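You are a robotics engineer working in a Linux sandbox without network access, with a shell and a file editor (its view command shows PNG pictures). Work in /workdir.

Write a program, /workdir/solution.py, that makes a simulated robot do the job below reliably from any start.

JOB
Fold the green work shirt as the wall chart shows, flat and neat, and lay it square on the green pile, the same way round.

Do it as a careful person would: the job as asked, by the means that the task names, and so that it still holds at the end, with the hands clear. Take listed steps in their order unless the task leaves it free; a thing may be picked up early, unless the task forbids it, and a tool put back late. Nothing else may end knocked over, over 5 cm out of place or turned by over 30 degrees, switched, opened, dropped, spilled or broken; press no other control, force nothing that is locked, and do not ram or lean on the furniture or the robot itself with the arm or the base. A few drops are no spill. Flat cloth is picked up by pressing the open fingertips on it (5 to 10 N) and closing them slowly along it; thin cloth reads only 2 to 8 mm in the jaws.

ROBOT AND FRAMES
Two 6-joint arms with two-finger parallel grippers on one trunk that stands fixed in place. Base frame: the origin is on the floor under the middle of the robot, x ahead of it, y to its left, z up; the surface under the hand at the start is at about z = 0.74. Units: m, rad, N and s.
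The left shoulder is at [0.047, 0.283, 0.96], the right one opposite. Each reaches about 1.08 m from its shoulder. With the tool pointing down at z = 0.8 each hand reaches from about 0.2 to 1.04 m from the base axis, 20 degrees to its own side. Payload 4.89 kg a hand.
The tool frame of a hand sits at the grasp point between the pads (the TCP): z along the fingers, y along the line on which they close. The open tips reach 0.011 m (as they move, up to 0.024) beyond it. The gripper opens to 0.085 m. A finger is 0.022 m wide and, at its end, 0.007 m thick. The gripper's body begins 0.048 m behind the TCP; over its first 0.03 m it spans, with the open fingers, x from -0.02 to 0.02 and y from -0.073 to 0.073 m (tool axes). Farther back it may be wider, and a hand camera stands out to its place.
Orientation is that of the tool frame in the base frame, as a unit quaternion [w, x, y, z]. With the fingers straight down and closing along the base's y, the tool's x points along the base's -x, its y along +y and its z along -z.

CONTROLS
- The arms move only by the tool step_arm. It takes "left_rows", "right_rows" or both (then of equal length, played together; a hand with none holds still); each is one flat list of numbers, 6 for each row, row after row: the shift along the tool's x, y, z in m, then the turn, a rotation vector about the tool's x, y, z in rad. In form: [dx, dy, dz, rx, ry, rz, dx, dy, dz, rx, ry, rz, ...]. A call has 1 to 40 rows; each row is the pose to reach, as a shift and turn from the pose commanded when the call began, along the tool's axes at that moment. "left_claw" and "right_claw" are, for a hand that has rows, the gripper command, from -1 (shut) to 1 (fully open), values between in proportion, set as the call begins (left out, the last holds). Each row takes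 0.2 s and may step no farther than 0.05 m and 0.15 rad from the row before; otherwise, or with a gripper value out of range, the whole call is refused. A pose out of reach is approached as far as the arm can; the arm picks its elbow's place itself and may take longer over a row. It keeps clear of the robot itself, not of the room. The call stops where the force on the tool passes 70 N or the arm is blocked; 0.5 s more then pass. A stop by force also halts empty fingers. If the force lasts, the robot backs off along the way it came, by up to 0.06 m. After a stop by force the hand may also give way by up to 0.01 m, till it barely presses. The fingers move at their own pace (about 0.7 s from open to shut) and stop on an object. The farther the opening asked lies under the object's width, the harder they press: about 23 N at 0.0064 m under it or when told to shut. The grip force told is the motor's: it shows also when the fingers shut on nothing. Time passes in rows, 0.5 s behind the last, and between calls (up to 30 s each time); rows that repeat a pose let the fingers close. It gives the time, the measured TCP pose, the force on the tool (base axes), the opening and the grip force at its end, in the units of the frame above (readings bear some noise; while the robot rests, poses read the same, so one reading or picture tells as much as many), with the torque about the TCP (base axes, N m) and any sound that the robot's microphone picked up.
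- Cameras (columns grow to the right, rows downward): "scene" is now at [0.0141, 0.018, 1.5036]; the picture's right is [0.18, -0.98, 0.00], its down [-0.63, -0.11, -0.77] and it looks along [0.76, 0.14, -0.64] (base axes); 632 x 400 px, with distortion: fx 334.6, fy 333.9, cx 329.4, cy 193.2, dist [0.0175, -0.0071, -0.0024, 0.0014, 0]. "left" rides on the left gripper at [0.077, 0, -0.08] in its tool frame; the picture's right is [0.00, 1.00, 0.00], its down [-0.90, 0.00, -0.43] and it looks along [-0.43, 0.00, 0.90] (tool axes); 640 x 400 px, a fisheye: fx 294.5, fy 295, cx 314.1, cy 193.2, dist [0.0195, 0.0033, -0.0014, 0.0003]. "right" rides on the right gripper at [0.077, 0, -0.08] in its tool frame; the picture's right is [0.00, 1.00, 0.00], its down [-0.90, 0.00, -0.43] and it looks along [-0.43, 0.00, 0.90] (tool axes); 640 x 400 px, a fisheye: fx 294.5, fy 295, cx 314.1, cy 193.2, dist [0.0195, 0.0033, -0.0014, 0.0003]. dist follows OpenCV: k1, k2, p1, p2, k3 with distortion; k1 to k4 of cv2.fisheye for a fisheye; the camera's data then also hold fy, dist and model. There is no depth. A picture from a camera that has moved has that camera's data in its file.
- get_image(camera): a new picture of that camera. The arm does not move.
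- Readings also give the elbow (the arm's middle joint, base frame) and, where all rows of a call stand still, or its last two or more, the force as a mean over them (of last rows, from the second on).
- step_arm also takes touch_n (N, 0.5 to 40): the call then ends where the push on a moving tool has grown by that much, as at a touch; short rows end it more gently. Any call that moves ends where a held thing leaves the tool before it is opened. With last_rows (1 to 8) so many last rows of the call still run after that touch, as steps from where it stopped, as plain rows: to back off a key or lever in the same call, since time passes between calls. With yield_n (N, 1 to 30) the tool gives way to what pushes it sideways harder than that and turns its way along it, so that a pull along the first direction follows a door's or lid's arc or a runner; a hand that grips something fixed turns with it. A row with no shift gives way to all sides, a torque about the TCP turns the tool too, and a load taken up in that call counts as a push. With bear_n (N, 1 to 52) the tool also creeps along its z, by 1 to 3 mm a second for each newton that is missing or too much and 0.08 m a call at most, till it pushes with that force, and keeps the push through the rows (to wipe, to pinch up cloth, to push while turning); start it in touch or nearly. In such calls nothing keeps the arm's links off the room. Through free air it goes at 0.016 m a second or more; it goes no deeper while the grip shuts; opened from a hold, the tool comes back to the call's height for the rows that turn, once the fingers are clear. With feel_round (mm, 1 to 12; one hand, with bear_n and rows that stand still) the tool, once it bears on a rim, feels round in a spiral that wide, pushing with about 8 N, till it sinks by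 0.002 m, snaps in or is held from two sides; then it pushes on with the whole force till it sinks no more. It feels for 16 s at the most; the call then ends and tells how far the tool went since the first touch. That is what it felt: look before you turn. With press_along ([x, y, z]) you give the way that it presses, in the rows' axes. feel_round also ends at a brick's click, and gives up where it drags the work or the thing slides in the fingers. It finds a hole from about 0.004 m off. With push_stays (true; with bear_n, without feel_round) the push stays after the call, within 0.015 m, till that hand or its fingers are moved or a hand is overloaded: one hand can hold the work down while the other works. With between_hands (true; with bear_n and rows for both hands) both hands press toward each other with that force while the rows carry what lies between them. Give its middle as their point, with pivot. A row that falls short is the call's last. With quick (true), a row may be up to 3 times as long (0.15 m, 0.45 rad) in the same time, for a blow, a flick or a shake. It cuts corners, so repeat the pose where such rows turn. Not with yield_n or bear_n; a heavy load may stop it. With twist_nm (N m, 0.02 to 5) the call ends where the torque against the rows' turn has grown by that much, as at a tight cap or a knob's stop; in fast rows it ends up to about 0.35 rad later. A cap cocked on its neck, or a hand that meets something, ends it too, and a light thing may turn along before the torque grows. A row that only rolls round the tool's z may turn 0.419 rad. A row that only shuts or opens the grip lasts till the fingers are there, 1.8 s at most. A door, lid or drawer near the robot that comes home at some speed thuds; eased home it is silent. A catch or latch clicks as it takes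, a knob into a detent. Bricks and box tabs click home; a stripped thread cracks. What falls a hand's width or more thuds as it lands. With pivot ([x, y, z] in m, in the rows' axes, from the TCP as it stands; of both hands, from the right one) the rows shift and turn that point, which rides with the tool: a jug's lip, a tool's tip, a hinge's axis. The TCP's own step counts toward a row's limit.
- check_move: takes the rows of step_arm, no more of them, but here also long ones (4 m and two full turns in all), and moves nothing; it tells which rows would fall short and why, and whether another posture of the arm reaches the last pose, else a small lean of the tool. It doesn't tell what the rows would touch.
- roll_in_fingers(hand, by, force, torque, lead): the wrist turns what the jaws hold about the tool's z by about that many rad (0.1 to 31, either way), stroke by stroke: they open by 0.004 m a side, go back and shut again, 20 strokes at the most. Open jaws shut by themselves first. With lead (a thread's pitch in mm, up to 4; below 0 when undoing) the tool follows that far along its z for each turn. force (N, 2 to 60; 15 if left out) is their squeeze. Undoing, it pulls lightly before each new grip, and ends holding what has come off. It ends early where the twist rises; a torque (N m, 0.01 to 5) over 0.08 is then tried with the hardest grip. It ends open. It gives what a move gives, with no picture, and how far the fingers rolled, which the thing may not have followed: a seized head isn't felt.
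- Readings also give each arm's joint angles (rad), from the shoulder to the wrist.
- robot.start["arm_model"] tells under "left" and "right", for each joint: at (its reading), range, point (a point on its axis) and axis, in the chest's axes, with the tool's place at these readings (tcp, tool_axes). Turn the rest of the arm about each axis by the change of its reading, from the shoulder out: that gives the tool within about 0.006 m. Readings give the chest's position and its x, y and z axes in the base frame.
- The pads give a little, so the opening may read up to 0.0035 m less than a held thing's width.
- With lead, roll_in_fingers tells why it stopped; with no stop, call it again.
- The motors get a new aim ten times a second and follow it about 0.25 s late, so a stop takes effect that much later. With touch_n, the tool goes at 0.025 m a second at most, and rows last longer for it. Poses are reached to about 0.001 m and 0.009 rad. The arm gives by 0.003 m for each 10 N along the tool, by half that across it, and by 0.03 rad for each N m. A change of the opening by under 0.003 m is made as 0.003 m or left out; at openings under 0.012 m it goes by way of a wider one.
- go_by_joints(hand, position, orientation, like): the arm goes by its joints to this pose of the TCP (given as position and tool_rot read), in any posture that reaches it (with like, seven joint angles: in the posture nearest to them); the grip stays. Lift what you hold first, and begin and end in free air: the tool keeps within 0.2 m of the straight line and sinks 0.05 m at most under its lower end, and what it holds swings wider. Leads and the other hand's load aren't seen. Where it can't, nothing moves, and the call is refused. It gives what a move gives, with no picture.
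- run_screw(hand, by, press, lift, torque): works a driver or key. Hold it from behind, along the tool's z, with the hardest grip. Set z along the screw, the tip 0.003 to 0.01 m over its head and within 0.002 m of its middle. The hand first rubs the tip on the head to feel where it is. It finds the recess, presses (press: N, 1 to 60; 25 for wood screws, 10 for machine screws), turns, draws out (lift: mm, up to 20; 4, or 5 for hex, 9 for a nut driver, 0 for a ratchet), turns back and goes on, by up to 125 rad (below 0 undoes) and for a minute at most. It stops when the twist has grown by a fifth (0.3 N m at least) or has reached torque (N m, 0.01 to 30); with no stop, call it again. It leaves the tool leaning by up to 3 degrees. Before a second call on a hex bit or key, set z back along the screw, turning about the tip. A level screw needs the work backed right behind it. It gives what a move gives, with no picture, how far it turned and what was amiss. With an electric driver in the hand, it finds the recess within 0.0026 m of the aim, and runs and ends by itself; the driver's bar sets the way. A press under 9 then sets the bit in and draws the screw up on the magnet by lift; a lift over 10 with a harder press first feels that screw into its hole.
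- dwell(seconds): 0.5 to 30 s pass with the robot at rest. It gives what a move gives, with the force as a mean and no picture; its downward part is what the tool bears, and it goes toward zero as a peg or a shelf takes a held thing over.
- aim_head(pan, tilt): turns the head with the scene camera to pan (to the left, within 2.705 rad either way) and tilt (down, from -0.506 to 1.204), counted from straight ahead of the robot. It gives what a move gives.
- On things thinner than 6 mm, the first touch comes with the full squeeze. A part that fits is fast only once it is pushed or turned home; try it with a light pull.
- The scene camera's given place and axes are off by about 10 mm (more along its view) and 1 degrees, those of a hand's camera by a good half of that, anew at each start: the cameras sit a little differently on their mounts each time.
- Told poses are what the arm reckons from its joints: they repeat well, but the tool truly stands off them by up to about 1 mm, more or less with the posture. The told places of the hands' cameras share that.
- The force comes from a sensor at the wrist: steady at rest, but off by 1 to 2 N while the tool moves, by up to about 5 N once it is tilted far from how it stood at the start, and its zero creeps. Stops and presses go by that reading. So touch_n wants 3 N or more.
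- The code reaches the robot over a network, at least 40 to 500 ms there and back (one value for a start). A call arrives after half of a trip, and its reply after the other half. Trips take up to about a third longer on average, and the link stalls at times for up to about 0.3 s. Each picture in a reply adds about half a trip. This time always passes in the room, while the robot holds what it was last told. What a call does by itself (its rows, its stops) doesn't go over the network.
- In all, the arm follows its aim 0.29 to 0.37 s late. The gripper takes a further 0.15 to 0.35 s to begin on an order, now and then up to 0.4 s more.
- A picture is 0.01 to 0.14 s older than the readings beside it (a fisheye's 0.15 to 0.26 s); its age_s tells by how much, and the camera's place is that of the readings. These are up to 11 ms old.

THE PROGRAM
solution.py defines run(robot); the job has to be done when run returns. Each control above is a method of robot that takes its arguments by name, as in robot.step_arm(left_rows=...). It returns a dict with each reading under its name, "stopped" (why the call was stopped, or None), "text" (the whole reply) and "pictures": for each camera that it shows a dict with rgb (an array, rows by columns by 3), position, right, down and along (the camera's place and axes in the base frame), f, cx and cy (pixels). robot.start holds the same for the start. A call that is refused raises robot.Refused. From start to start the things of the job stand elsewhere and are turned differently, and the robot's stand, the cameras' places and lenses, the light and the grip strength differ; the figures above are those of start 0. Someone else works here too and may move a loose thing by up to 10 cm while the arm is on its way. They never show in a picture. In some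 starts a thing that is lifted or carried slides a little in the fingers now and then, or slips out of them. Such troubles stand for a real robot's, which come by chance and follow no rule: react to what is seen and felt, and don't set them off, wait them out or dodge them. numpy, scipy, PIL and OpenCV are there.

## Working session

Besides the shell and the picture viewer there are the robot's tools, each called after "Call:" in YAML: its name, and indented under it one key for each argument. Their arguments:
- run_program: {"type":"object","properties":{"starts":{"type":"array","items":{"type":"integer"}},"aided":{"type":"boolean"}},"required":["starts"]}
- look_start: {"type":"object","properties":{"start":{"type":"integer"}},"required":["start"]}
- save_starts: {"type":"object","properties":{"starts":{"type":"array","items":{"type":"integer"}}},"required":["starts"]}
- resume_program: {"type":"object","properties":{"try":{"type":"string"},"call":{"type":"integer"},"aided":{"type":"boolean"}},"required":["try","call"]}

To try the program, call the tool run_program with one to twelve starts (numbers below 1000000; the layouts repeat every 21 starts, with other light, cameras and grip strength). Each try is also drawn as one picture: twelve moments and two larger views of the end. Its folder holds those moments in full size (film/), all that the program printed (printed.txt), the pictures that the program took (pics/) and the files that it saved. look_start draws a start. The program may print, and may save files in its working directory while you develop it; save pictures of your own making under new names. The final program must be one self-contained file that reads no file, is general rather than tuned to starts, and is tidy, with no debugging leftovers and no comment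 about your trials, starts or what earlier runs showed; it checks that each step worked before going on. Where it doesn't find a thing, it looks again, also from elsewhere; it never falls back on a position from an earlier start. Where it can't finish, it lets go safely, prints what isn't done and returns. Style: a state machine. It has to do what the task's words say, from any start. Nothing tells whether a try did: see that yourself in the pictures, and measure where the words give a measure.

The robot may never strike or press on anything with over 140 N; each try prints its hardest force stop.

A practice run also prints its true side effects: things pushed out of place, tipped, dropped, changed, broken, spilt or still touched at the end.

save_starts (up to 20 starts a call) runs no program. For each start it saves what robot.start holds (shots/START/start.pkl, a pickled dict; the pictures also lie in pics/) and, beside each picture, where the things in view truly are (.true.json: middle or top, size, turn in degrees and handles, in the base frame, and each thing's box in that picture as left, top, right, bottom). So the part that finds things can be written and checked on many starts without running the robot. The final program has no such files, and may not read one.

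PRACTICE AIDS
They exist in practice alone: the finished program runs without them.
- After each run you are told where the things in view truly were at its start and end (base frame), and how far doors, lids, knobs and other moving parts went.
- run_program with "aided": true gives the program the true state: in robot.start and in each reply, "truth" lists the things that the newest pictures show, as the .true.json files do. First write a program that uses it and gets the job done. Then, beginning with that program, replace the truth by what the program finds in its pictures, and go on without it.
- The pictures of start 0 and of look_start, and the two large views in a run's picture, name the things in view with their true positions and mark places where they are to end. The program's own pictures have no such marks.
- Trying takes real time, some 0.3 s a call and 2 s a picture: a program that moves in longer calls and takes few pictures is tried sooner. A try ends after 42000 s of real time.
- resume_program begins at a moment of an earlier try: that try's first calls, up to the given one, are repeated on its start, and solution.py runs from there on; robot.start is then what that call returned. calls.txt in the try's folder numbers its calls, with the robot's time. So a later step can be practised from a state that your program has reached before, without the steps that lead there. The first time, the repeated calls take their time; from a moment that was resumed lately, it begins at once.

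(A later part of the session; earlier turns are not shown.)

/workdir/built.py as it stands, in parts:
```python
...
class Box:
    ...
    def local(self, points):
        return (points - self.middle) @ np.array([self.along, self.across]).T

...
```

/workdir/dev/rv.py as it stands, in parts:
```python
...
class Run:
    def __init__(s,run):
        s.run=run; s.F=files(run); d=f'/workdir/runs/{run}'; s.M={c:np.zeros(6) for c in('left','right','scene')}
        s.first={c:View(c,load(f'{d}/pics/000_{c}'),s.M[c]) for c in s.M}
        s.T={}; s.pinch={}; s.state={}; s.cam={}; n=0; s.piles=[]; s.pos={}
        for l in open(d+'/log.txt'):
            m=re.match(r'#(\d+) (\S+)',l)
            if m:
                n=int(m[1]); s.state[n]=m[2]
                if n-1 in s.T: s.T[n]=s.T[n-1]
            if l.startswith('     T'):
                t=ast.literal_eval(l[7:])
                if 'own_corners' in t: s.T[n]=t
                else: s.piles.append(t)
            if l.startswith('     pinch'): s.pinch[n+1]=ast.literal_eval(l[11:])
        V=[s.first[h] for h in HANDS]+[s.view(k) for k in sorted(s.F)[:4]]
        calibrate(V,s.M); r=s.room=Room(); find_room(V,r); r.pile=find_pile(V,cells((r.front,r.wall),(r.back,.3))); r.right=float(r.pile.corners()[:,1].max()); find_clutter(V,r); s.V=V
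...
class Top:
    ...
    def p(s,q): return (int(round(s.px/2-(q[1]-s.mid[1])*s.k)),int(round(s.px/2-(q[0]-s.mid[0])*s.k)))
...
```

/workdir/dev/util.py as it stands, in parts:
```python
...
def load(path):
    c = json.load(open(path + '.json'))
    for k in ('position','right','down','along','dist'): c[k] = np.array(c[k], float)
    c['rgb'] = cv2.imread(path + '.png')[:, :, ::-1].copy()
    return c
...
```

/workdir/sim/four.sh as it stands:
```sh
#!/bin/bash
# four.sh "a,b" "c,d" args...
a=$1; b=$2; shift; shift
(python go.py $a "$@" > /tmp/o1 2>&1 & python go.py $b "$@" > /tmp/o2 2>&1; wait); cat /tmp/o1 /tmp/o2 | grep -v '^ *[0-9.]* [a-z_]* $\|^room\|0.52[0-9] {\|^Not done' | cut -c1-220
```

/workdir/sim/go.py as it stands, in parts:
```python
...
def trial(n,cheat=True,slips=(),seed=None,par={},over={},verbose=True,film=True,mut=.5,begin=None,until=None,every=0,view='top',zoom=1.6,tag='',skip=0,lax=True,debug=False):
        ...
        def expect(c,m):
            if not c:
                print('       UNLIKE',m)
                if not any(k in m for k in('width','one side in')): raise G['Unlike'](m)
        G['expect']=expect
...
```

```bash
cd /workdir && cat > dev/chk_pile.py <<'E'
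from rv import *
import os
for run in sorted(os.listdir('/workdir/runs')):
    if not run.startswith(('007','006')): continue
    try:
        r=Run(run); p=r.room.pile
        t=max(r.piles,key=lambda t:t.get('top',t.get('middle',[0,0,0]))[2]) if r.piles else None
        print(run,np.round(p.middle,3),round(np.degrees(p.angle),1),round(p.gear.height,3),[{k:v for k,v in t.items() if k!='name'} for t in r.piles][:1] if run.endswith('start0') else '', end=' ')
        c=np.array(t.get('middle',t.get('top')))[:2]
        print('err',np.round(p.local(c),3),t.get('turn'))
    except Exception as e: print(run,'ERR',repr(e))
E
cd dev && time python chk_pile.py; grep -n "166" ../sim/world.py
```

```text
006_start0 [ 0.679 -0.425] -4.9 0.034 [{'centre': [0.68, -0.424, 0.769], 'size': [0.286, 0.372, 0.02], 'yaw': -95.0, 'tilt': 0, 'foot_top_z': [0.76, 0.779]}] 006_start0 ERR IndexError('too many indices for array: array is 0-dimensional, but 1 were indexed')
006_start1 [ 0.747 -0.757] -3.5 0.04  006_start1 ERR AttributeError("'NoneType' object has no attribute 'get'")
006_start12 [ 0.613 -0.628] -1.9 0.034  006_start12 ERR IndexError('too many indices for array: array is 0-dimensional, but 1 were indexed')
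006_start13 [ 0.557 -0.474] 7.1 0.034  006_start13 ERR IndexError('too many indices for array: array is 0-dimensional, but 1 were indexed')
006_start17 [ 0.483 -0.483] 7.5 0.034  006_start17 ERR IndexError('too many indices for array: array is 0-dimensional, but 1 were indexed')
006_start18 [ 0.598 -0.333] -0.0 0.036  006_start18 ERR IndexError('too many indices for array: array is 0-dimensional, but 1 were indexed')
006_start19 [ 0.684 -0.511] 11.3 0.036  006_start19 ERR IndexError('too many indices for array: array is 0-dimensional, but 1 were indexed')
006_start20 [ 0.598 -0.514] 7.1 0.036  006_start20 ERR IndexError('too many indices for array: array is 0-dimensional, but 1 were indexed')
006_start3 [ 0.584 -0.417] -9.7 0.036  006_start3 ERR IndexError('too many indices for array: array is 0-dimensional, but 1 were indexed')
006_start4 [ 0.564 -0.398] -10.0 0.034  006_start4 ERR IndexError('too many indices for array: array is 0-dimensional, but 1 were indexed')
006_start5 [ 0.464 -0.382] 0.8 0.034  006_start5 ERR IndexError('too many indices for array: array is 0-dimensional, but 1 were indexed')
006_start8 [ 0.567 -0.455] -7.7 0.034  006_start8 ERR IndexError('too many indices for array: array is 0-dimensional, but 1 were indexed')
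007_start0 [ 0.679 -0.425] -4.8 0.034 [{'centre': [0.68, -0.424, 0.769], 'size': [0.286, 0.372, 0.02], 'yaw': -95.0, 'tilt': 0, 'foot_top_z': [0.76, 0.779]}] 007_start0 ERR IndexError('too many indices for array: array is 0-dimensional, but 1 were indexed')
007_start1 [ 0.748 -0.757] -3.8 0.04  007_start1 ERR AttributeError("'NoneType' object has no attribute 'get'")
007_start12 [ 0.613 -0.628] -2.3 0.034  007_start12 ERR IndexError('too many indices for array: array is 0-dimensional, but 1 were indexed')
007_start13 [ 0.557 -0.472] 7.0 0.036  007_start13 ERR IndexError('too many indices for array: array is 0-dimensional, but 1 were indexed')
007_start17 [ 0.483 -0.482] 7.4 0.034  007_start17 ERR IndexError('too many indices for array: array is 0-dimensional, but 1 were indexed')
007_start18 [ 0.598 -0.332] -0.4 0.038  007_start18 ERR IndexError('too many indices for array: array is 0-dimensional, but 1 were indexed')
007_start19 [ 0.684 -0.511] 11.1 0.036  007_start19 ERR IndexError('too many indices for array: array is 0-dimensional, but 1 were indexed')
007_start20 [ 0.598 -0.514] 6.9 0.036  007_start20 ERR IndexError('too many indices for array: array is 0-dimensional, but 1 were indexed')
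007_start3 [ 0.585 -0.418] -9.6 0.034  007_start3 ERR IndexError('too many indices for array: array is 0-dimensional, but 1 were indexed')
007_start4 [ 0.564 -0.398] -10.0 0.034  007_start4 ERR IndexError('too many indices for array: array is 0-dimensional, but 1 were indexed')
007_start5 [ 0.464 -0.382] 0.5 0.034  007_start5 ERR IndexError('too many indices for array: array is 0-dimensional, but 1 were indexed')
007_start8 [ 0.567 -0.455] -7.4 0.034  007_start8 ERR IndexError('too many indices for array: array is 0-dimensional, but 1 were indexed')
216:        col[((k==1)&front|(k==2))&(r<.052+.009*np.sin(12*(np.arctan2(y,x)-.166)))&((r>.022)|(r<.009))]=[205,195,168]
real	0m25.637s
user	0m24.333s
sys	0m4.149s
```

```bash
cd /workdir && ls runs/007_start1 && grep -h "pile\|folded" runs/007_start1/*.txt | head -5; for n in 1 22 2 9 11; do python - <<E
import json,glob
for f in glob.glob('/workdir/shots/$n/pics/*.true.json'):
    d=json.load(open(f))
    d=d if isinstance(d,list) else d.get('things',d)
    for t in d:
        if 'green' in t['name'] and 'work' not in t['name']: print($n,f[-22:],t)
E
done; grep -n "LAY\b\|LAYOUT" sim/world.py | head
```

```text
calls.txt
film
film.png
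log.txt
pics
printed.txt
solution.py
===== lay_half_folded 18.2
#14 lay_half_folded step_arm rows=13 {'quick': True, 'left_claw': -1.0, 'right_claw': -1.0} t=21.6 wall=525 stopped=None
#15 lay_half_folded step_arm rows=5 {'touch_n': 3.0, 'left_claw': -1.0, 'right_claw': -1.0} t=25.2 wall=658 stopped=stopped in row 3 (left hand): the force on the tool changed by as much as was asked; the commanded pose now lies on the row's line, as far along as the tool got
#16 lay_half_folded step_arm rows=19 {'left_claw': -1.0, 'right_claw': -1.0} t=30.7 wall=883 stopped=None
2 cs/000_scene.true.json {'name': 'folded green shirt', 'centre': [0.565, -0.752, 0.769], 'size': [0.286, 0.372, 0.02], 'yaw': -77.0, 'tilt': 0, 'foot_top_z': [0.76, 0.779], 'box': [386, 132, 474, 215]}
2 cs/000_scene.true.json {'name': 'folded green shirt', 'centre': [0.577, -0.74, 0.749], 'size': [0.286, 0.372, 0.02], 'yaw': -79.0, 'tilt': 0, 'foot_top_z': [0.736, 0.762], 'box': [382, 156, 457, 223]}
2 cs/000_right.true.json {'name': 'folded green shirt', 'centre': [0.565, -0.752, 0.769], 'size': [0.286, 0.372, 0.02], 'yaw': -77.0, 'tilt': 0, 'foot_top_z': [0.76, 0.779], 'box': [35, -26, 264, 245]}
2 cs/000_right.true.json {'name': 'folded green shirt', 'centre': [0.577, -0.74, 0.749], 'size': [0.286, 0.372, 0.02], 'yaw': -79.0, 'tilt': 0, 'foot_top_z': [0.736, 0.762], 'box': [171, -17, 267, 224]}
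2 ics/000_left.true.json {'name': 'folded green shirt', 'centre': [0.565, -0.752, 0.769], 'size': [0.286, 0.372, 0.02], 'yaw': -77.0, 'tilt': 0, 'foot_top_z': [0.76, 0.779], 'box': [-28, 72, 64, 248]}
2 ics/000_left.true.json {'name': 'folded green shirt', 'centre': [0.577, -0.74, 0.749], 'size': [0.286, 0.372, 0.02], 'yaw': -79.0, 'tilt': 0, 'foot_top_z': [0.736, 0.762], 'box': [-5, 75, 71, 246]}
9 cs/000_scene.true.json {'name': 'folded green shirt', 'centre': [0.771, -0.797, 0.769], 'size': [0.286, 0.372, 0.02], 'yaw': -87.0, 'tilt': 0, 'foot_top_z': [0.76, 0.779], 'box': [376, 137, 458, 190]}
9 cs/000_right.true.json {'name': 'folded green shirt', 'centre': [0.771, -0.797, 0.769], 'size': [0.286, 0.372, 0.02], 'yaw': -87.0, 'tilt': 0, 'foot_top_z': [0.76, 0.779], 'box': [107, 183, 283, 338]}
9 ics/000_left.true.json {'name': 'folded green shirt', 'centre': [0.771, -0.797, 0.769], 'size': [0.286, 0.372, 0.02], 'yaw': -87.0, 'tilt': 0, 'foot_top_z': [0.76, 0.779], 'box': [-29, 166, 43, 296]}
11 cs/000_scene.true.json {'name': 'folded green shirt', 'centre': [0.731, -0.606, 0.769], 'size': [0.286, 0.372, 0.02], 'yaw': -76.0, 'tilt': 0, 'foot_top_z': [0.76, 0.779], 'box': [378, 151, 494, 224]}
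11 cs/000_scene.true.json {'name': 'folded green shirt', 'centre': [0.744, -0.595, 0.749], 'size': [0.286, 0.372, 0.02], 'yaw': -79.0, 'tilt': 0, 'foot_top_z': [0.736, 0.762], 'box': [376, 165, 489, 227]}
11 cs/000_right.true.json {'name': 'folded green shirt', 'centre': [0.731, -0.606, 0.769], 'size': [0.286, 0.372, 0.02], 'yaw': -76.0, 'tilt': 0, 'foot_top_z': [0.76, 0.779], 'box': [143, 94, 349, 301]}
11 cs/000_right.true.json {'name': 'folded green shirt', 'centre': [0.744, -0.595, 0.749], 'size': [0.286, 0.372, 0.02], 'yaw': -79.0, 'tilt': 0, 'foot_top_z': [0.736, 0.762], 'box': [304, 99, 350, 269]}
11 ics/000_left.true.json {'name': 'folded green shirt', 'centre': [0.731, -0.606, 0.769], 'size': [0.286, 0.372, 0.02], 'yaw': -76.0, 'tilt': 0, 'foot_top_z': [0.76, 0.779], 'box': [-23, 124, 84, 286]}
11 ics/000_left.true.json {'name': 'folded green shirt', 'centre': [0.744, -0.595, 0.749], 'size': [0.286, 0.372, 0.02], 'yaw': -79.0, 'tilt': 0, 'foot_top_z': [0.736, 0.762], 'box': [21, 126, 91, 282]}
```

```bash
cd /workdir && cat sim/world.py
```

```text
import sys,json,pickle,os,numpy as np,cv2
from cloth import *
exec(open('/workdir/src/s1_geom.py').read())
exec(open('/workdir/dev/vis0.py').read())
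def rays(c,W,H):
    u,v=np.meshgrid(np.arange(W),np.arange(H)); x,y=(u-c['cx'])/c['f'],(v-c['cy'])/c['fy']; k=c['dist']
    if c['model']=='fisheye':
        r=np.hypot(x,y)+1e-9; t=r.copy()
        for _ in range(4): t=r/(1+t*t*(k[0]+t*t*(k[1]+t*t*(k[2]+t*t*k[3]))))
        return np.dstack([x/r*np.sin(t),y/r*np.sin(t),np.cos(t)]).astype('f4')
    p=cv2.undistortPoints(np.dstack([x,y]).reshape(-1,1,2),np.eye(3),np.array(k)).reshape(H,W,2); d=np.dstack([p,x*0+1])
    return (d/np.linalg.norm(d,axis=2,keepdims=True)).astype('f4')
def tube(a,b,r,n=8):
    a,b=np.array(a,float),np.array(b,float); d=unit(b-a); e=unit(np.cross(d,[.31,.17,.9])); g=np.cross(d,e); L=norm(b-a); m=max(2,int(L/.06)+1)
    prof=[(-r,0),(-.7*r,.7*r)]+[(L*k/(m-1),r) for k in range(m)]+[(L+.7*r,.7*r),(L+r,0)]; an=np.arange(n)*2*np.pi/n
    P=np.vstack([a+d*t+q*(np.outer(np.cos(an),e)+np.outer(np.sin(an),g)) for t,q in prof])
    return P,np.array([t for i in range(len(prof)-1) for j in range(n) for t in([i*n+j,i*n+(j+1)%n,i*n+n+j],[i*n+(j+1)%n,i*n+n+(j+1)%n,i*n+n+j])])
def slab(c,R,hs,st=.03):
    P=[];T=[];o=0
    for ax in range(3):
        i,j=(ax+1)%3,(ax+2)%3; a,b=[np.linspace(-hs[k],hs[k],int(2*hs[k]/st)+2) for k in(i,j)]
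        for sg in(-1,1):
            q=np.zeros((len(a),len(b),3)); q[...,ax]=sg*hs[ax]; q[...,i]=a[:,None]; q[...,j]=b; k=np.arange(len(a)*len(b)).reshape(len(a),-1)+o
            T+=[np.stack([k[:-1,:-1],k[1:,:-1],k[1:,1:]],-1).reshape(-1,3),np.stack([k[:-1,:-1],k[1:,1:],k[:-1,1:]],-1).reshape(-1,3)]; P.append(q.reshape(-1,3)); o+=k.size
    return np.vstack(P)@R.T+c,np.vstack(T)
COL=np.array([[0,0,0],[72,104,78],[72,104,78],[35,33,33],[200,200,200],[90,130,205],[200,60,55],[230,230,225],[60,60,70],[42,62,45]],'f4')
def shade(P,T):
    N=np.zeros_like(P); fn=np.cross(P[T[:,1]]-P[T[:,0]],P[T[:,2]]-P[T[:,0]])
    for k in range(3): np.add.at(N,T[:,k],fn)
    return .5+.55*abs(N@unit([-.35,.45,.8]))/(np.linalg.norm(N,axis=1)+1e-12)
HEAP={}
def heap(par,seed):
    fn='/tmp/heapq_%s_%d.npy'%('_'.join('%s%g'%k for k in sorted(par.items())),seed)
    if not os.path.exists(fn):
        rg=np.random.RandomState(seed); c=Cloth(**par); c.x[:,2]=.745; c.set_boxes([([0,0,.64],[2,2,.1],0,.5)]); k=c.at(rg.uniform(.01,.05)*(1 if seed<100 else -1),rg.uniform(.50,.54)); c.w[k]=0
        for v,T in(((0,0,.5),1.3),((0,0,0),1),((0,0,-.2),2.2),((.11,rg.uniform(-.02,.02),-.1),1.7)):
            c.v[k,:3]=v
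            for _ in range(round(T/.02)): c.frame()
        c.w[k]=1
        for _ in range(60): c.frame()
        x=c.x.copy(); x[:,:2]-=(x[:,:2].max(0)+x[:,:2].min(0))/2; np.save(fn,x)
    return np.load(fn)
class Sim:
    class Refused(Exception): pass
    def __init__(s,n,out=None,seed=None,par={},bias=1.,mut=.5):
        seed=n if seed is None else seed; s.rg=rg=np.random.RandomState(seed); s.out=out; s.t=0; s.warn=[]; s.film=[]; s.ncall=0; s.slips=[]; s.taut=-1; s.cheating=False
        st=pickle.load(open(f'/workdir/shots/{n%21}/start.pkl','rb')); T={}
        for cam in('scene','left','right'): T.update({t['name']:t for t in json.load(open(f'/workdir/shots/{n%21}/pics/000_{cam}.true.json'))['things'] if t['name'] not in T or t['centre'][2]>T[t['name']]['centre'][2]})
        T.setdefault('folded green shirt',{1:dict(centre=[.705,-.725],yaw=-92),6:dict(centre=[.657,-.5],yaw=-100)}.get(n%21))
        cl=T['red clamp']['centre']; s.xf,s.yp=cl[0]-.26,cl[1]-.021; s.yw=s.yp-1.054; p=T['folded green shirt']; s.pile=(vec(*p['centre'][:2]),np.radians(p['yaw']+90)); s.mut=mut
        s.home=s.pile[0].copy()
        s.parts=[(vec(s.xf+a,s.yp+b,.75),r,k) for a,b,r,k in((.26,.021,.018,6),(.14,.021,.016,7),(.08,.091,.024,7),(.195,.091,.022,8),(.32,.091,.018,7))]; s.rub=np.zeros(5)
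        s.par={'Lb':.014,'mu':.35,'th':.004,'h':.02375,**par}; s.c=c=Cloth(**s.par); sh=T['green work shirt']; a=angle_of(vec(*sh['neck'][:2])-sh['centre'][:2])
        c.x[:,:3]=heap(s.par,seed%7+(100 if seed>=1000 else 0))[:,:3]@turn([0,0,a]).T+[*sh['centre'][:2],0]; s.boxes(); s.quiet=99
        s.cams={k:{q:v for q,v in st['pictures'][k].items() if q!='rgb'} for k in st['pictures']}; s.ray={}
        s.err={k:(rg.randn(3)*.0035*bias*(1.7 if k=='scene' else 1),turn(rg.randn(3)*.006*bias*(1.7 if k=='scene' else 1))) for k in s.cams}
        s.head=st['head pan, tilt']; s.cmd={h:(vec(*st[h+'_position']),tool_frame(0.)) for h in HANDS}; s.f1=dict(s.cmd); s.pose=dict(s.cmd)
        s.wid={h:.085 for h in HANDS}; s.goal=dict(s.wid); s.gt={h:0 for h in HANDS}; s.grip={h:None for h in HANDS}; s.minw={h:0 for h in HANDS}; s.lost=False
        s.wood=cv2.GaussianBlur(rg.randn(1500,1500).astype('f4'),(0,0),5,sigmaY=1.5)*.35+1; s.pilemesh=None
        s.start=s.reply(pictures={k:s.picture(k) for k in s.cams})
    def boxes(s):
        s.c.set_boxes([([s.xf+.5,0,.70],[.5,2,.04],0,s.mut),([*s.pile[0],.73],[.172,.14,.049],s.pile[1],.6),([s.xf+1,0,1],[.2,2,1],0,.3),([.5,s.yw-.2,1],[1,.2,1],0,.3),([-.13,0,.4],[.3,.6,.4],0,.3)]+[(p-[0,0,.02],[r,r,.03],0,.4) for p,r,k in s.parts])
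    def say(s,m):
        if not any(w.split(' @')[0]==m.split(' @')[0] for w in s.warn[-6:]): s.warn.append('%s @%.1f'%(m,s.t))
    def ground(s,p):
        d=(p[:2]-s.pile[0])@turn([0,0,s.pile[1]])[:2,:2]
        return .779 if abs(d[0])<.175 and abs(d[1])<.143 else .74 if p[0]>s.xf else 0
    def press(s,h,pose=None):
        p,R=pose or s.pose[h]; F=0
        for sg in(-1,1):
            t=p+R@[0,sg*(s.wid[h]/2+.003),.024-.013*(s.wid[h]/.085)**2]; g=s.ground(t)
            if t[2]<g+.04 and not s.grip[h]:
                k=(np.hypot(*(s.c.x[:,:2]-t[:2]).T)<.015)&(s.c.x[:,2]<g+.16); lay=[]
                for u in s.c.uv[k]:
                    if all(norm(u-v)>.032 for v in lay): lay.append(u)
                g+=min(len(lay)*.0028,.02)
            F=max(F,(g-t[2])/.0003)
        return F
    def close(s,h):
        p,R=s.pose[h]; c=s.c; a=s.wid[h]/2+.003; tip=p+R@[0,0,.024-.013*(s.wid[h]/.085)**2]; F=s.press(h)
        if F>1:
            ey=unit(R[:,1]*[1,1,0]); ex=np.cross(ey,[0,0,-1]); Q=np.c_[ex,ey,[0,0,1]]; tip[2]=s.ground(tip); l=(c.x[:,:3]-tip)@Q
            k=np.where((abs(l[:,0])<.0145)&(abs(l[:,1])<a*.7)&(l[:,2]<.13)&(l[:,2]>-.004)&(c.w>0))[0]
            if not len(k): k=np.where((np.hypot(l[:,0],l[:,1])<.021)&(l[:,2]<.13)&(l[:,2]>-.004)&(c.w>0))[0]
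            if len(k):
                l=l[k]; l[:,2]=np.minimum(l[:,2],.012+.3*(l[:,2]-.012)); s.grip[h]=dict(k=k,l=l,a=a,Q=R.T@Q,o=R.T@(tip-p),x0=(c.x[k,:3]-p)@R); c.w[k]=0
                s.minw[h]=min(.0015+.0005*len(k),.02)
    def tick(s):
        c=s.c; busy=False; s.t+=.02
        for h in HANDS:
            for src,dst in((s.cmd,s.f1),(s.f1,s.pose)):
                (p,R),(p0,R0)=src[h],dst[h]
                if norm(p-p0)>2e-5 or abs(R-R0).max()>1e-4: dst[h]=(p0+(p-p0)*.24,R0@turn(turn_between(R0,R)*.24)); busy|=bool(s.grip[h])
            if s.t>s.gt[h]:
                w=s.wid[h]; g=max(s.goal[h],s.minw[h])
                if s.goal[h]<.01 and w>.012 and not s.grip[h] and s.gt[h]>=0: s.close(h); s.gt[h]=-1; g=s.minw[h]
                s.wid[h]=w+np.clip(g-w,-.0016,.0024); busy|=w!=s.wid[h] and bool(s.grip[h])
                if s.grip[h] and s.goal[h]>.012 and s.wid[h]>s.minw[h]+.006: s.drop(h)
            G=s.grip[h]
            if G and s.slips and s.t>s.slips[0] and s.pose[h][0][2]>.85: s.slips.pop(0); s.drop(h); s.lost=True; s.say('SLIP'); G=None
            if G and 'fixed' in G: p,R=s.pose[h]; c.v[G['k'],:3]=np.clip((p+G['fixed']@R.T-c.x[G['k'],:3])/.02,-1.5,1.5)
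            elif G:
                u=np.clip((s.wid[h]-s.minw[h])/(2*G['a']-.006-s.minw[h]),0,1); cs=.13+.87*u; sn=np.sqrt(1-cs*cs); l=G['l']; y=np.clip(l[:,1]/G['a'],-1,1)
                q=np.c_[l[:,0],l[:,1]*cs+np.clip(y*3,-1,1)*l[:,2]*sn*.7,(1-abs(y))*G['a']*sn+l[:,2]*(cs+.3*sn)]@G['Q'].T+G['o']; q=q+(G['x0']-q)*max(0,4*u-3)
                p,R=s.pose[h]; c.v[G['k'],:3]=(p+q@R.T-c.x[G['k'],:3])/.02
        if all(s.grip.values()) and not s.cheating:
            a,b=[s.grip[h]['k'] for h in HANDS]; D=np.linalg.norm(c.uv[a][:,None]-c.uv[b],axis=2); ua,ub=c.uv[a].mean(0),c.uv[b].mean(0)
            for pit in(vec(.2375,.4),vec(-.2375,.4)):
                if (ua[1]-.4)*(ub[1]-.4)<0 and (ua[0]+(ub[0]-ua[0])*(.4-ua[1])/(ub[1]-ua[1]))/pit[0]>1: D=D+norm(ua-pit)+norm(ub-pit)-norm(ua-ub)
            ex=(np.linalg.norm(c.x[a][:,None,:3]-c.x[b][:,:3],axis=2)-D).max(); s.taut=ex
            if ex>.025: s.say('overstretch %d'%(ex*100))
            if ex>.05: s.drop(RIGHT); s.lost=True
        p,R=s.pose[RIGHT]
        if s.wid[RIGHT]>.08 and p[2]<.775:
            Q=turn([0,0,s.pile[1]])[:2,:2]; d=((p+R[:,2]*.011)[:2]-s.pile[0])@Q; pen=vec(.197,.154)-abs(d)
            if pen.min()>0:
                k=pen.argmin()
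                if pen[k]>.006: s.say('finger lands on pile')
                sh=-np.sign(d[k])*pen[k]*Q[:,k]; on=(abs((c.x[:,:2]-s.pile[0])@Q)<[.2,.17]).all(1)&(c.x[:,2]>.765); c.x[on,:2]+=sh
                s.pile=(s.pile[0]+sh,s.pile[1]); s.boxes(); s.pilemesh=None; busy=True
        if busy: s.quiet=0
        if s.quiet<25:
            c.imp[:]=0; c.near=.13 if all(s.grip.values()) and min(s.pose[h][0][2] for h in HANDS)>1.4 else c.h*1.05; c.frame(); v=np.linalg.norm(c.v,axis=1); s.quiet=s.quiet+1 if v.mean()<.012 and np.percentile(v,98)<.05 else 0
            s.rub+=np.hypot(*c.imp[15::3,:2].T)*.02
    def pull(s):
        return float(np.clip(1.2+330*(s.taut+.004),0,60)) if all(s.grip.values()) else 0.
    def drop(s,h): s.c.w[s.grip[h]['k']]=1; s.grip[h]=None; s.minw[h]=0; s.quiet=0
    def idle(s,T):
        for _ in range(round(T/.02)): s.tick()
    def shape(s,h,pose=None):
        p,R=pose or s.pose[h]; return [x[0] for x in arm_shape(h,p+FINGERTIP*R[:,2],R[None])]
    def check(s):
        B={}
        for h in HANDS:
            b,d,sw,roll=s.shape(h,s.cmd[h]); B[h]=b; r=BALL_RADII-.004
            if d>.815: s.say(f'{h} REACH')
            if abs(sw)>.97: s.say(f'{h} wrist singular')
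            if abs(roll)>3.05: s.say(f'{h} ROLL limit')
            if (b[2:-1,2]-r[2:-1]<[s.ground(q) for q in b[2:-1]]).any(): s.say(f'{h} HITS table/pile')
            if (b[:,0]+r>s.xf+.8).any() or (b[:,1]-r<s.yw).any(): s.say(f'{h} HITS wall')
            if ((b[:,1]+r>s.yp+.18)&(b[:,0]+r>s.xf+.42)&(b[:,0]-r<s.xf+.62)&(b[:,2]-r<.96)).any(): s.say(f'{h} HITS sign')
            if ((b[:,0]-r<.17)&(b[:,2]-r<.8)).any(): s.say(f'{h} HITS platform')
            for p,q,k in s.parts:
                if (np.linalg.norm(b-p,axis=1)<r+q).any() or norm(s.cmd[h][0]-p-[0,0,.015])<q+.02: s.say(f'{h} HITS part')
        if (np.linalg.norm(B[LEFT][:,None]-B[RIGHT],axis=2)-r-r[:,None]).min()<0: s.say('ARMS COLLIDE')
    def step_arm(s,quick=False,bear_n=None,touch_n=None,press_along=None,**k):
        rows={h:np.reshape(k[h+'_rows'],(-1,6)) for h in HANDS if h+'_rows' in k}; m=3 if quick else 1; n=len(next(iter(rows.values()))); assert 1<=n<=40 and not(quick and bear_n)
        for r in rows.values():
            q=np.vstack([np.zeros(6),r]); assert len(r)==n and np.linalg.norm(np.diff(q[:,:3],axis=0),axis=1).max()<=.05*m+1e-9,'shift'
            assert all(norm(turn_between(turn(a[3:]),turn(b[3:])))<=.15*m+1e-9 for a,b in zip(q,q[1:])),'turn'
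        s.idle(.2); s.lost=False; s.ncall+=1; o=dict(s.cmd); stop=None
        if bear_n:
            for _ in range(150):
                go=[h for h in rows if abs(s.press(h,s.cmd[h])-bear_n)>1]
                if not go: break
                for h in go:
                    p,R=s.cmd[h]; s.cmd[h]=(p+R@(vec(0,0,1) if press_along is None else vec(*press_along))*(.0004 if s.press(h,s.cmd[h])<bear_n else -.0004),R)
                s.tick()
            s.idle(.2); o=dict(s.cmd)
        for h in rows:
            if h+'_claw' in k:
                g=(k[h+'_claw']+1)*.0425
                if g!=s.goal[h]: s.goal[h]=g; s.gt[h]=s.t+.3
        for i in range(n):
            a=dict(s.cmd); b={h:(o[h][0]+o[h][1]@r[i,:3],o[h][1]@turn(r[i,3:])) for h,r in rows.items()}; rv={h:turn_between(a[h][1],b[h][1]) for h in rows}
            N=max(10,int(max(norm(b[h][0]-a[h][0]) for h in rows)/.0005)) if touch_n else 10
            for j in range(1,N+1):
                for h in rows: s.cmd[h]=(a[h][0]+(b[h][0]-a[h][0])*j/N,a[h][1]@turn(rv[h]*j/N))
                s.tick()
                if touch_n and (max(s.press(h,s.cmd[h]) for h in rows)>touch_n or s.pull()>touch_n-1.5): stop='touch'; break
            if i==0 and not any(r[0].any() and abs(r[0]).max()>1e-6 for r in rows.values()) and any(h+'_claw' in k for h in rows):
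                while any(abs(s.wid[h]-max(s.goal[h],s.minw[h]))>1e-6 for h in rows): s.tick()
            s.check()
            for h in rows:
                if s.press(h)>30: s.say(f'{h} presses hard')
            if s.lost: stop='the held thing left the tool'
            if stop: break
        s.idle(.7); return s.reply(stopped=stop)
    def check_move(s,**k): return s.reply()
    def dwell(s,seconds): s.idle(seconds+.4); return s.reply()
    def aim_head(s,pan,tilt): s.head=[pan,tilt]; s.idle(1.2); return s.reply()
    def get_image(s,camera): s.idle(.24); p=s.picture(camera); s.idle(.26); return s.reply(pictures={camera:p})
    def reply(s,**k):
        r={'stopped':None,'time':s.t,'head pan, tilt':s.head,'pictures':{},'text':'',**k}
        for h in HANDS:
            p,R=s.pose[h]; q=Rotation.from_matrix(R).as_quat(); F=s.press(h)
            r.update({h+'_position':list((p+[0,0,min(F,30)*.0003]).round(4)),h+'_tool_rot':list(q[[3,0,1,2]].round(3)),h+'_gripper_width':round(s.wid[h],4),h+'_finger_force':20.*(s.goal[h]<.01),h+'_wrist_force':list(vec(0,0,F-(.8 if s.grip[h] else 0))+s.pull()*unit(s.pose[OTHER[h]][0]-p))})
        return r
    def meshes(s,arms=True):
        c=s.c; M=[(c.x[:,:3].astype(float),c.T,1,c.uv)]
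        if s.pilemesh is None:
            k=((abs(c.uv[:,0])<.152)&(c.uv[:,1]>.297))[c.T].all(1); uv=np.clip(c.uv,[-.14,.328],[.14,1]); R=turn([0,0,s.pile[1]])
            s.pilemesh=[(np.c_[uv[:,1]-.506,-uv[:,0],uv[:,0]*0+.779]@R.T+[*s.pile[0],0],c.T[k],2,uv),(*slab(vec(*s.pile[0],.758)-R[:,0]*.026,R,[.152,.139,.018]),9,None),(*slab(vec(*s.pile[0],.75)-R[:,0]*.02,R,[.16,.143,.009]),9,None),(*slab(vec(s.xf+.205,s.yp+.4,.741),np.eye(3),[.17,.245,.001]),5,None),(*slab(vec(s.xf+.47,s.yp+.39,.845),turn([0,.35,0]),[.002,.2,.11]),7,None),(*slab(vec(-.03,0,.79),np.eye(3),[.2,.6,.01],.08),8,None)]+[(*slab(p,np.eye(3),[r*.8,r,.01]),k,None) for p,r,k in s.parts]
        M+=s.pilemesh
        for h in HANDS if arms else():
            b=s.shape(h)[0]; p,R=s.pose[h]; w=s.wid[h]/2; e=.024-.013*(w/.0425)**2
            M+=[(*tube(b[i],b[j],r),k,None) for i,j,r,k in((1,4,.055,4),(4,5,.06,5),(5,9,.04,4),(9,11,.04,5),(11,12,.04,8),(12,14,.036,8))]+[(*slab(p-R[:,2]*.085,R,[.018,.04,.035],.02),3,None)]
            for g in(-1,1): M+=[(*slab(p+R@[0,g*(w+.0035),e-.022],R,[.011,.0035,.022],.012),3,None),(*tube(p+R@[0,g*(w+.018),e-.048],p+R@[0,g*.04,-.085],.012),3,None)]
        return M
    def render(s,c,W,H,arms=True,debug=False):
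        key=(c['f'],W)
        if key not in s.ray: s.ray[key]=rays(c,W,H)
        D=s.ray[key]@np.array([c['right'],c['down'],c['along']],'f4'); o=c['position'].astype('f4'); zb=np.full((H,W),9,'f4'); im=np.zeros((H,W,3),'f4')+[74,70,57]
        for ax,val,col in((0,s.xf+.8,[165,155,142]),(1,s.yw,[150,142,130]),(2,.74,None)):
            t=(val-o[ax])/(D[...,ax]+1e-9); X,Y=o[0]+t*D[...,0],o[1]+t*D[...,1]; k=(t>0)&(t<zb)
            if col is None: k&=(X>s.xf)&(Y<s.yp+.85); col=(cv2.remap(s.wood,(Y*500+750).astype('f4'),(X*500).astype('f4'),1)[k][:,None]*np.array([170,139,106],'f4'))
            zb[k]=t[k]; im[k]=col
        out=np.zeros((H,W,4),'f4'); Ps=[];As=[];Ts=[];n=0
        for P,T,k,uv in s.meshes(arms): Ps.append(P); Ts.append(T+n); n+=len(P); As.append(np.c_[P[:,:2]*0 if uv is None else uv,shade(P,T),np.full(len(P),k)])
        P=np.vstack(Ps); d=P-c['position']; r=np.linalg.norm(d,axis=1)
        if c['model']=='fisheye':
            x,y,z=d@c['right'],d@c['down'],d@c['along']; q=np.hypot(x,y)+1e-9; t=np.arctan2(q,z); k=c['dist']; g=t*(1+t*t*(k[0]+t*t*(k[1]+t*t*k[2])))/q; u,v=x*g*c['f']+c['cx'],y*g*c['fy']+c['cy']; r[t>1.5]=-1
        else: u,v=project(c,P); r[(u==-1)&(v==-1)]=-1
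        T=np.ascontiguousarray(np.vstack(Ts),'i4'); raster(f4(np.c_[u,v,r]),f4(np.vstack(As)),T,T.size,zb,out,W,H)
        m=out[...,3]!=0; a=out[m]; k=np.round(abs(a[:,3])).astype(int); col=COL[k]; x,y=a[:,0],a[:,1]-.479; r=np.hypot(x,y); front=a[:,3]<0
        col[((k==1)&front|(k==2))&(r<.052+.009*np.sin(12*(np.arctan2(y,x)-.166)))&((r>.022)|(r<.009))]=[205,195,168]
        if debug: col[(k==1)&~front]=[70,120,150]; col[k==2]=[120,120,60]; col[(k==1)&((a[:,1]<.012)|(abs(abs(x)-.143)<.002))]*=1.6
        im[m]=col*a[:,2:3]
        if debug: e=cv2.dilate(zb,np.ones((3,3)))-zb; im[(e>.0028)&m&(e>.006*zb)]*=.55
        else:
            if c['model']=='fisheye': im[s.ray[key][...,2]<np.cos(1.13)]=0
            im=cv2.GaussianBlur(im,(0,0),.7)+s.rg.standard_normal((H,W,1))*2
        return np.clip(im,0,255).astype('u1')
    def picture(s,k):
        c=dict(s.cams[k])
        if k=='scene':
            a,t=s.head; R=turn([0,0,a]); c['position']=R@[.02,0,0]+[0,0,1.503]; A=np.array([[0,-1,0],[-np.sin(t),0,-np.cos(t)],[np.cos(t),0,-np.sin(t)]])@R.T
        else: p,R=s.pose[k]; c['position']=p+R@[.077,0,-.08]; A=np.array([[0,1,0],[-.9027,0,-.4302],[-.4302,0,.9027]])@R.T
        c['right'],c['down'],c['along']=A; t=dict(c); e,E=s.err[k]; t['position']=c['position']+e@A; t['right'],t['down'],t['along']=E@A
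        c['rgb']=s.render(t,632 if k=='scene' else 640,400)
        if s.out and s.t>0 and os.environ.get('PICS'): cv2.imwrite('%s/%03d_%s.png'%(s.out,s.ncall,k),c['rgb'][...,::-1])
        return c
    def snap(s,tag='',view='top',at=None,zoom=1.):
        g=vec(s.xf+.33,s.yp-.47,.74) if at is None else vec(*at)
        if view=='top': A=np.array([[0,-1,0],[-1,0,0],[0,0,-1.]]); d=2.5
        else: a,t={'front':(0,.25),'side':(-1.5,.12),'iso':(-.6,.55)}[view]; A=np.array([[0,-1,0],[-np.sin(t),0,-np.cos(t)],[np.cos(t),0,-np.sin(t)]])@turn([0,0,a]).T; d=2.5; g=g+[0,0,.3*(at is None)]
        im=s.render(dict(position=g-A[2]*d,right=A[0],down=A[1],along=A[2],f=1000.*zoom,fy=1000.*zoom,cx=230,cy=180,dist=np.zeros(5),model='radial'),460,360,False,True)
        for h in HANDS:
            p,R=s.pose[h]; q=[(x-g+A[2]*d)@A.T for x in(p+R[:,2]*.02,p-R[:,2]*.06,p-R[:,2]*.06+R[:,0]*.04)]; q=np.int32([x[:2]/x[2]*1000*zoom+[230,180] for x in q]); cv2.polylines(im,[q],False,(255,0,0) if h==LEFT else (255,0,255),2)
        cv2.putText(im,'%s %.0fs'%(tag,s.t),(4,16),0,.5,(255,255,0),1); s.film.append(im)
    def score(s):
        x=s.c.x; R=turn([0,0,s.pile[1]])[:2,:2]; uv=s.c.uv; a,b,n=s.c.at(0,.35),s.c.at(0,.6),s.c.at(0,.652); yaw=angle_of(x[b]-x[a]); q=(x[:,:2]-s.pile[0])@R
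        ed=np.array([-.18-q[:,0].min(),q[:,0].max()-.18,-.143-q[:,1].min(),q[:,1].max()-.143])*1000; (_,wh,an)=cv2.minAreaRect(x[:,:2].copy()); hull=cv2.contourArea(cv2.convexHull(x[:,:2].copy()))
        k=(abs(uv[:,0])<.1)&(uv[:,1]>.35); top=np.median(x[k,2]); up=x[k,2].mean()>x[(abs(uv[:,0])<.1)&(uv[:,1]<.27),2].mean()
        ok=up and abs(ed).max()<25 and abs(min(wh)-.286)<.025 and abs(max(wh)-.36)<.025 and abs(wrap(yaw-s.pile[1]))<.3 and x[:,2].max()-top<.019 and hull/wh[0]/wh[1]>.88
        return '%s up=%d size %.0fx%.0f fill %.2f edges(n,f,r,l) %s yaw %.1f collar %.0f bump %.0f t=%.0f rub %s home %s'%('OK ' if ok else 'BAD',up,min(wh)*1000,max(wh)*1000,hull/wh[0]/wh[1],ed.round(),np.degrees(wrap(yaw-s.pile[1])),q[n,1]*1000,(x[:,2].max()-top)*1000,s.t,s.rub.max().round(3),(s.pile[0]-getattr(s,'home',0)).round(3))
def sheet(ims,fn,cols=4):
    ims=list(ims)
    while len(ims)%cols: ims.append(ims[0]*0)
    cv2.imwrite(fn,np.vstack([np.hstack(ims[i:i+cols]) for i in range(0,len(ims),cols)])[...,::-1])
if __name__=='__main__':
    import time
    t=time.time(); s=Sim(10); print(time.time()-t,np.ptp(s.c.x,axis=0)); t=time.time(); s.picture('left'); print(time.time()-t)
    for v in('top','front','side','iso'): s.snap(v,v)
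    sheet([cv2.resize(s.start['pictures'][k]['rgb'][::g,::g],(460,360)) for k,g in(('scene',1),('left',-1),('right',-1))]+s.film,'/workdir/pics/a.png')
```

```bash
cd /workdir/sim && sed -i 's/np.arctan2(y,x)-.166/np.arctan2(y,x)-.2266/; s/1:dict(centre=\[.705,-.725\],yaw=-92)/1:dict(centre=[.748,-.757],yaw=-93.6)/' world.py && sed -i "s/for k in('width','one side in')/for k in('width','one side in','first side')/" go.py && time ./four.sh "0,6" "12,19" "over={'FIRST_RISE':.09,'MOST_FAILURES':0}"
```

```text
       stretch 0.517 {'left': array([-0.226,  0.024]), 'right': array([0.   , 0.499])}
       stretch 0.458 {'left': array([-0.238,  0.   ]), 'right': array([0.238, 0.   ])}
       stretch 0.599 {'left': array([-0.238,  0.   ]), 'right': array([-0.142,  0.594])}
  73.7 smooth_first_side -142..238(361) -142..238(376) -142..238(380) -142..360(497) -142..238(346) len 666 top 50
  86.3 fold_second_side -142..238(359) -142..238(379) -142..238(380) -142..360(501) -142..238(368) len 666 top 60
 101.3 fold_hem_up -142..143(280) -142..143(282) -142..143(277) -142..143(270) -142..143(251) len 666 top 46
 148.4 turn_over -142..143(241) -142..143(274) -142..143(268) -142..143(278) -119..143(260) len 333 top 55
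 163.7 check BAD up=1 size 286x300 fill 0.89 edges(n,f,r,l) [ -3. -71.  16.  -2.] yaw 0.5 collar -2 bump 29 t=164 rub 0.0 home [0.022 0.249]
       UNLIKE the shirt does not lie square on the pile
check: the shirt does not lie square on the pile
0 check BAD up=1 size 293x300 fill 0.89 edges(n,f,r,l) [  4. -71.  15.   1.] yaw 0.0 collar -1 bump 25 t=172 rub 0.0 home [0.022 0.249] wall 19 ['right HITS table/pile @138.6']
       stretch 0.517 {'left': array([-0.226,  0.024]), 'right': array([0.   , 0.499])}
       stretch 0.459 {'left': array([-0.238,  0.   ]), 'right': array([0.238, 0.   ])}
       stretch 0.600 {'left': array([-0.238,  0.   ]), 'right': array([-0.142,  0.594])}
  72.3 smooth_first_side -142..238(363) -142..238(376) -142..238(380) -142..360(500) -142..238(354) len 661 top 49
  84.9 fold_second_side -142..238(358) -142..238(379) -142..238(380) -142..360(499) -142..238(365) len 662 top 59
  99.8 fold_hem_up -142..143(281) -142..143(284) -142..143(283) -142..143(279) -142..143(261) len 666 top 45
 160.4 turn_over -166..143(232) -142..166(295) -142..143(284) -142..143(284) -142..143(263) len 344 top 51
 175.6 check BAD up=1 size 301x326 fill 0.89 edges(n,f,r,l) [  2. -28.  19.  -3.] yaw -0.4 collar -15 bump 48 t=176 rub 0.0 home [-0.007  0.285]
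The shirt lies folded on the pile.
6 return_pile BAD up=1 size 301x336 fill 0.88 edges(n,f,r,l) [ -1. -24.  22.  -2.] yaw -0.4 collar -12 bump 54 t=208 rub 0.0 home [0.003 0.005] wall 21 []
       stretch 0.517 {'left': array([-0.226,  0.024]), 'right': array([0.   , 0.499])}
       stretch 0.459 {'left': array([-0.238,  0.   ]), 'right': array([0.238, 0.   ])}
       stretch 0.600 {'left': array([-0.238,  0.   ]), 'right': array([-0.146,  0.61 ])}
  73.5 smooth_first_side -142..238(363) -142..238(378) -142..238(380) -142..360(501) -142..238(356) len 644 top 56
  86.1 fold_second_side -142..238(355) -142..238(379) -142..238(380) -142..360(497) -142..238(366) len 661 top 52
 101.0 fold_hem_up -142..143(280) -142..143(284) -142..143(284) -142..143(284) -142..143(280) len 658 top 48
 150.9 turn_over -142..143(254) -142..143(281) -142..143(282) -142..143(285) -142..143(278) len 333 top 62
 166.1 check BAD up=1 size 285x317 fill 0.90 edges(n,f,r,l) [  1. -75.  35.  -1.] yaw -1.8 collar -21 bump 33 t=166 rub 0.0 home [0.01  0.278]
The shirt lies folded on the pile.
12 return_pile BAD up=1 size 289x314 fill 0.91 edges(n,f,r,l) [  0. -71.  37.  -2.] yaw -0.1 collar -14 bump 33 t=187 rub 0.0 home [0.    0.008] wall 21 []
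       stretch 0.517 {'left': array([-0.226,  0.024]), 'right': array([0.   , 0.499])}
       stretch 0.458 {'left': array([-0.238,  0.   ]), 'right': array([0.238, 0.   ])}
       stretch 0.598 {'left': array([-0.238,  0.   ]), 'right': array([-0.142,  0.594])}
  71.9 smooth_first_side -142..238(343) -142..238(364) -166..238(361) -166..360(482) -142..238(347) len 631 top 56
  84.5 fold_second_side -142..238(359) -142..238(370) -166..238(355) -119..360(478) -142..238(362) len 667 top 56
  99.4 fold_hem_up -142..143(262) -142..143(275) -166..143(262) -166..166(274) -119..166(284) len 664 top 59
 146.4 turn_over -142..238(281) -142..190(282) -142..166(281) -119..166(284) -119..166(283) len 341 top 66
 161.6 check BAD up=1 size 326x361 fill 0.83 edges(n,f,r,l) [  3. -37.  48.  29.] yaw -1.1 collar 9 bump 43 t=162 rub 0.0 home [-0.035  0.181]
The shirt lies folded on the pile.
19 return_pile BAD up=1 size 324x335 fill 0.87 edges(n,f,r,l) [  1. -37.  26.  23.] yaw -2.6 collar 4 bump 42 t=181 rub 0.0 home [-0.001  0.005] wall 19 []
real	0m41.590s
user	1m21.064s
sys	0m1.113s
```

```bash
cd /workdir/sim && time ./four.sh "1,2,11,15" "9,16,20,8" "over={'FIRST_RISE':.09,'MOST_FAILURES':0}" | grep -v "stretch\|smooth_first\|fold_second_side -\|fold_hem_up -"
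```

```text
 170.7 turn_over -166..119(272) -166..119(281) -166..119(284) -166..119(285) -166..119(285) len 332 top 45
 183.8 check BAD up=1 size 285x298 fill 0.91 edges(n,f,r,l) [-17. -57.  14.   1.] yaw 2.5 collar -25 bump 30 t=184 rub 0.0 home [-0.222  0.318]
       UNLIKE the shirt does not lie square on the pile
check: the shirt does not lie square on the pile
1 check BAD up=1 size 299x311 fill 0.91 edges(n,f,r,l) [ 13. -61.  16.   1.] yaw 1.5 collar -29 bump 31 t=192 rub 0.0 home [-0.222  0.318] wall 21 []
 151.3 turn_over -166..166(184) -142..143(270) -142..166(261) -142..143(284) -142..143(258) len 325 top 57
 166.0 check BAD up=1 size 284x304 fill 0.87 edges(n,f,r,l) [  9. -81.   5.  17.] yaw 1.1 collar -7 bump 35 t=166 rub 0.0 home [-0.062  0.268]
       UNLIKE the shirt does not lie square on the pile
check: the shirt does not lie square on the pile
2 check BAD up=1 size 289x306 fill 0.88 edges(n,f,r,l) [  7. -74.   4.  20.] yaw 0.9 collar -6 bump 37 t=174 rub 0.0 home [-0.062  0.268] wall 20 []
       UNLIKE the first side is not folded in
       UNLIKE the packet is not in sight
measure_packet: the packet is not in sight
11 measure_packet BAD up=0 size 308x316 fill 0.86 edges(n,f,r,l) [ 124. -160. -323.  362.] yaw -105.2 collar 229 bump 76 t=126 rub 0.0 home [0. 0.] wall 13 []
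 150.4 turn_over -142..143(270) -142..143(279) -142..143(281) -142..143(285) -142..143(282) len 332 top 44
 165.6 check BAD up=1 size 278x299 fill 0.89 edges(n,f,r,l) [ 13. -73.   0.  -8.] yaw -0.4 collar -25 bump 46 t=166 rub 0.0 home [0.017 0.239]
       UNLIKE the shirt does not lie square on the pile
check: the shirt does not lie square on the pile
15 check BAD up=1 size 280x301 fill 0.89 edges(n,f,r,l) [ 11. -68.  -1.  -3.] yaw 0.9 collar -20 bump 38 t=174 rub 0.0 home [0.017 0.239] wall 17 []
take_heap: the cloth is out of reach
9 take_heap BAD up=0 size 187x341 fill 0.74 edges(n,f,r,l) [-107.   52. -500.  457.] yaw 75.2 collar 585 bump 75 t=14 rub 0.0 home [0. 0.] wall 2 []
       UNLIKE the packet is not in sight
measure_packet: the packet is not in sight
16 measure_packet BAD up=0 size 289x294 fill 0.93 edges(n,f,r,l) [   4.  -29. -576.  617.] yaw -103.3 collar 502 bump 59 t=143 rub 0.0 home [0. 0.] wall 16 []
 147.7 turn_over -142..143(244) -142..143(259) -166..143(248) -119..143(260) -142..143(273) len 305 top 67
 161.3 check BAD up=1 size 292x333 fill 0.80 edges(n,f,r,l) [ 12. -62.  19.  27.] yaw -0.3 collar -0 bump 43 t=161 rub 0.0 home [-0.016  0.133]
The shirt lies folded on the pile.
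20 return_pile BAD up=1 size 297x337 fill 0.83 edges(n,f,r,l) [ 35. -63.  29.  28.] yaw -0.0 collar -4 bump 42 t=181 rub 0.0 home [-0.001  0.005] wall 21 []
 154.7 turn_over -142..143(257) -142..143(266) -142..143(280) -142..143(284) -142..143(283) len 352 top 61
 169.9 check BAD up=1 size 288x328 fill 0.91 edges(n,f,r,l) [  8. -41.   9.   2.] yaw -5.6 collar -33 bump 26 t=170 rub 0.0 home [0.017 0.138]
The shirt lies folded on the pile.
8 return_pile BAD up=1 size 287x330 fill 0.91 edges(n,f,r,l) [ 12. -41.   9.   2.] yaw -6.4 collar -34 bump 26 t=189 rub 0.0 home [0.001 0.005] wall 20 []
real	1m14.928s
user	2m12.595s
sys	0m2.010s
```

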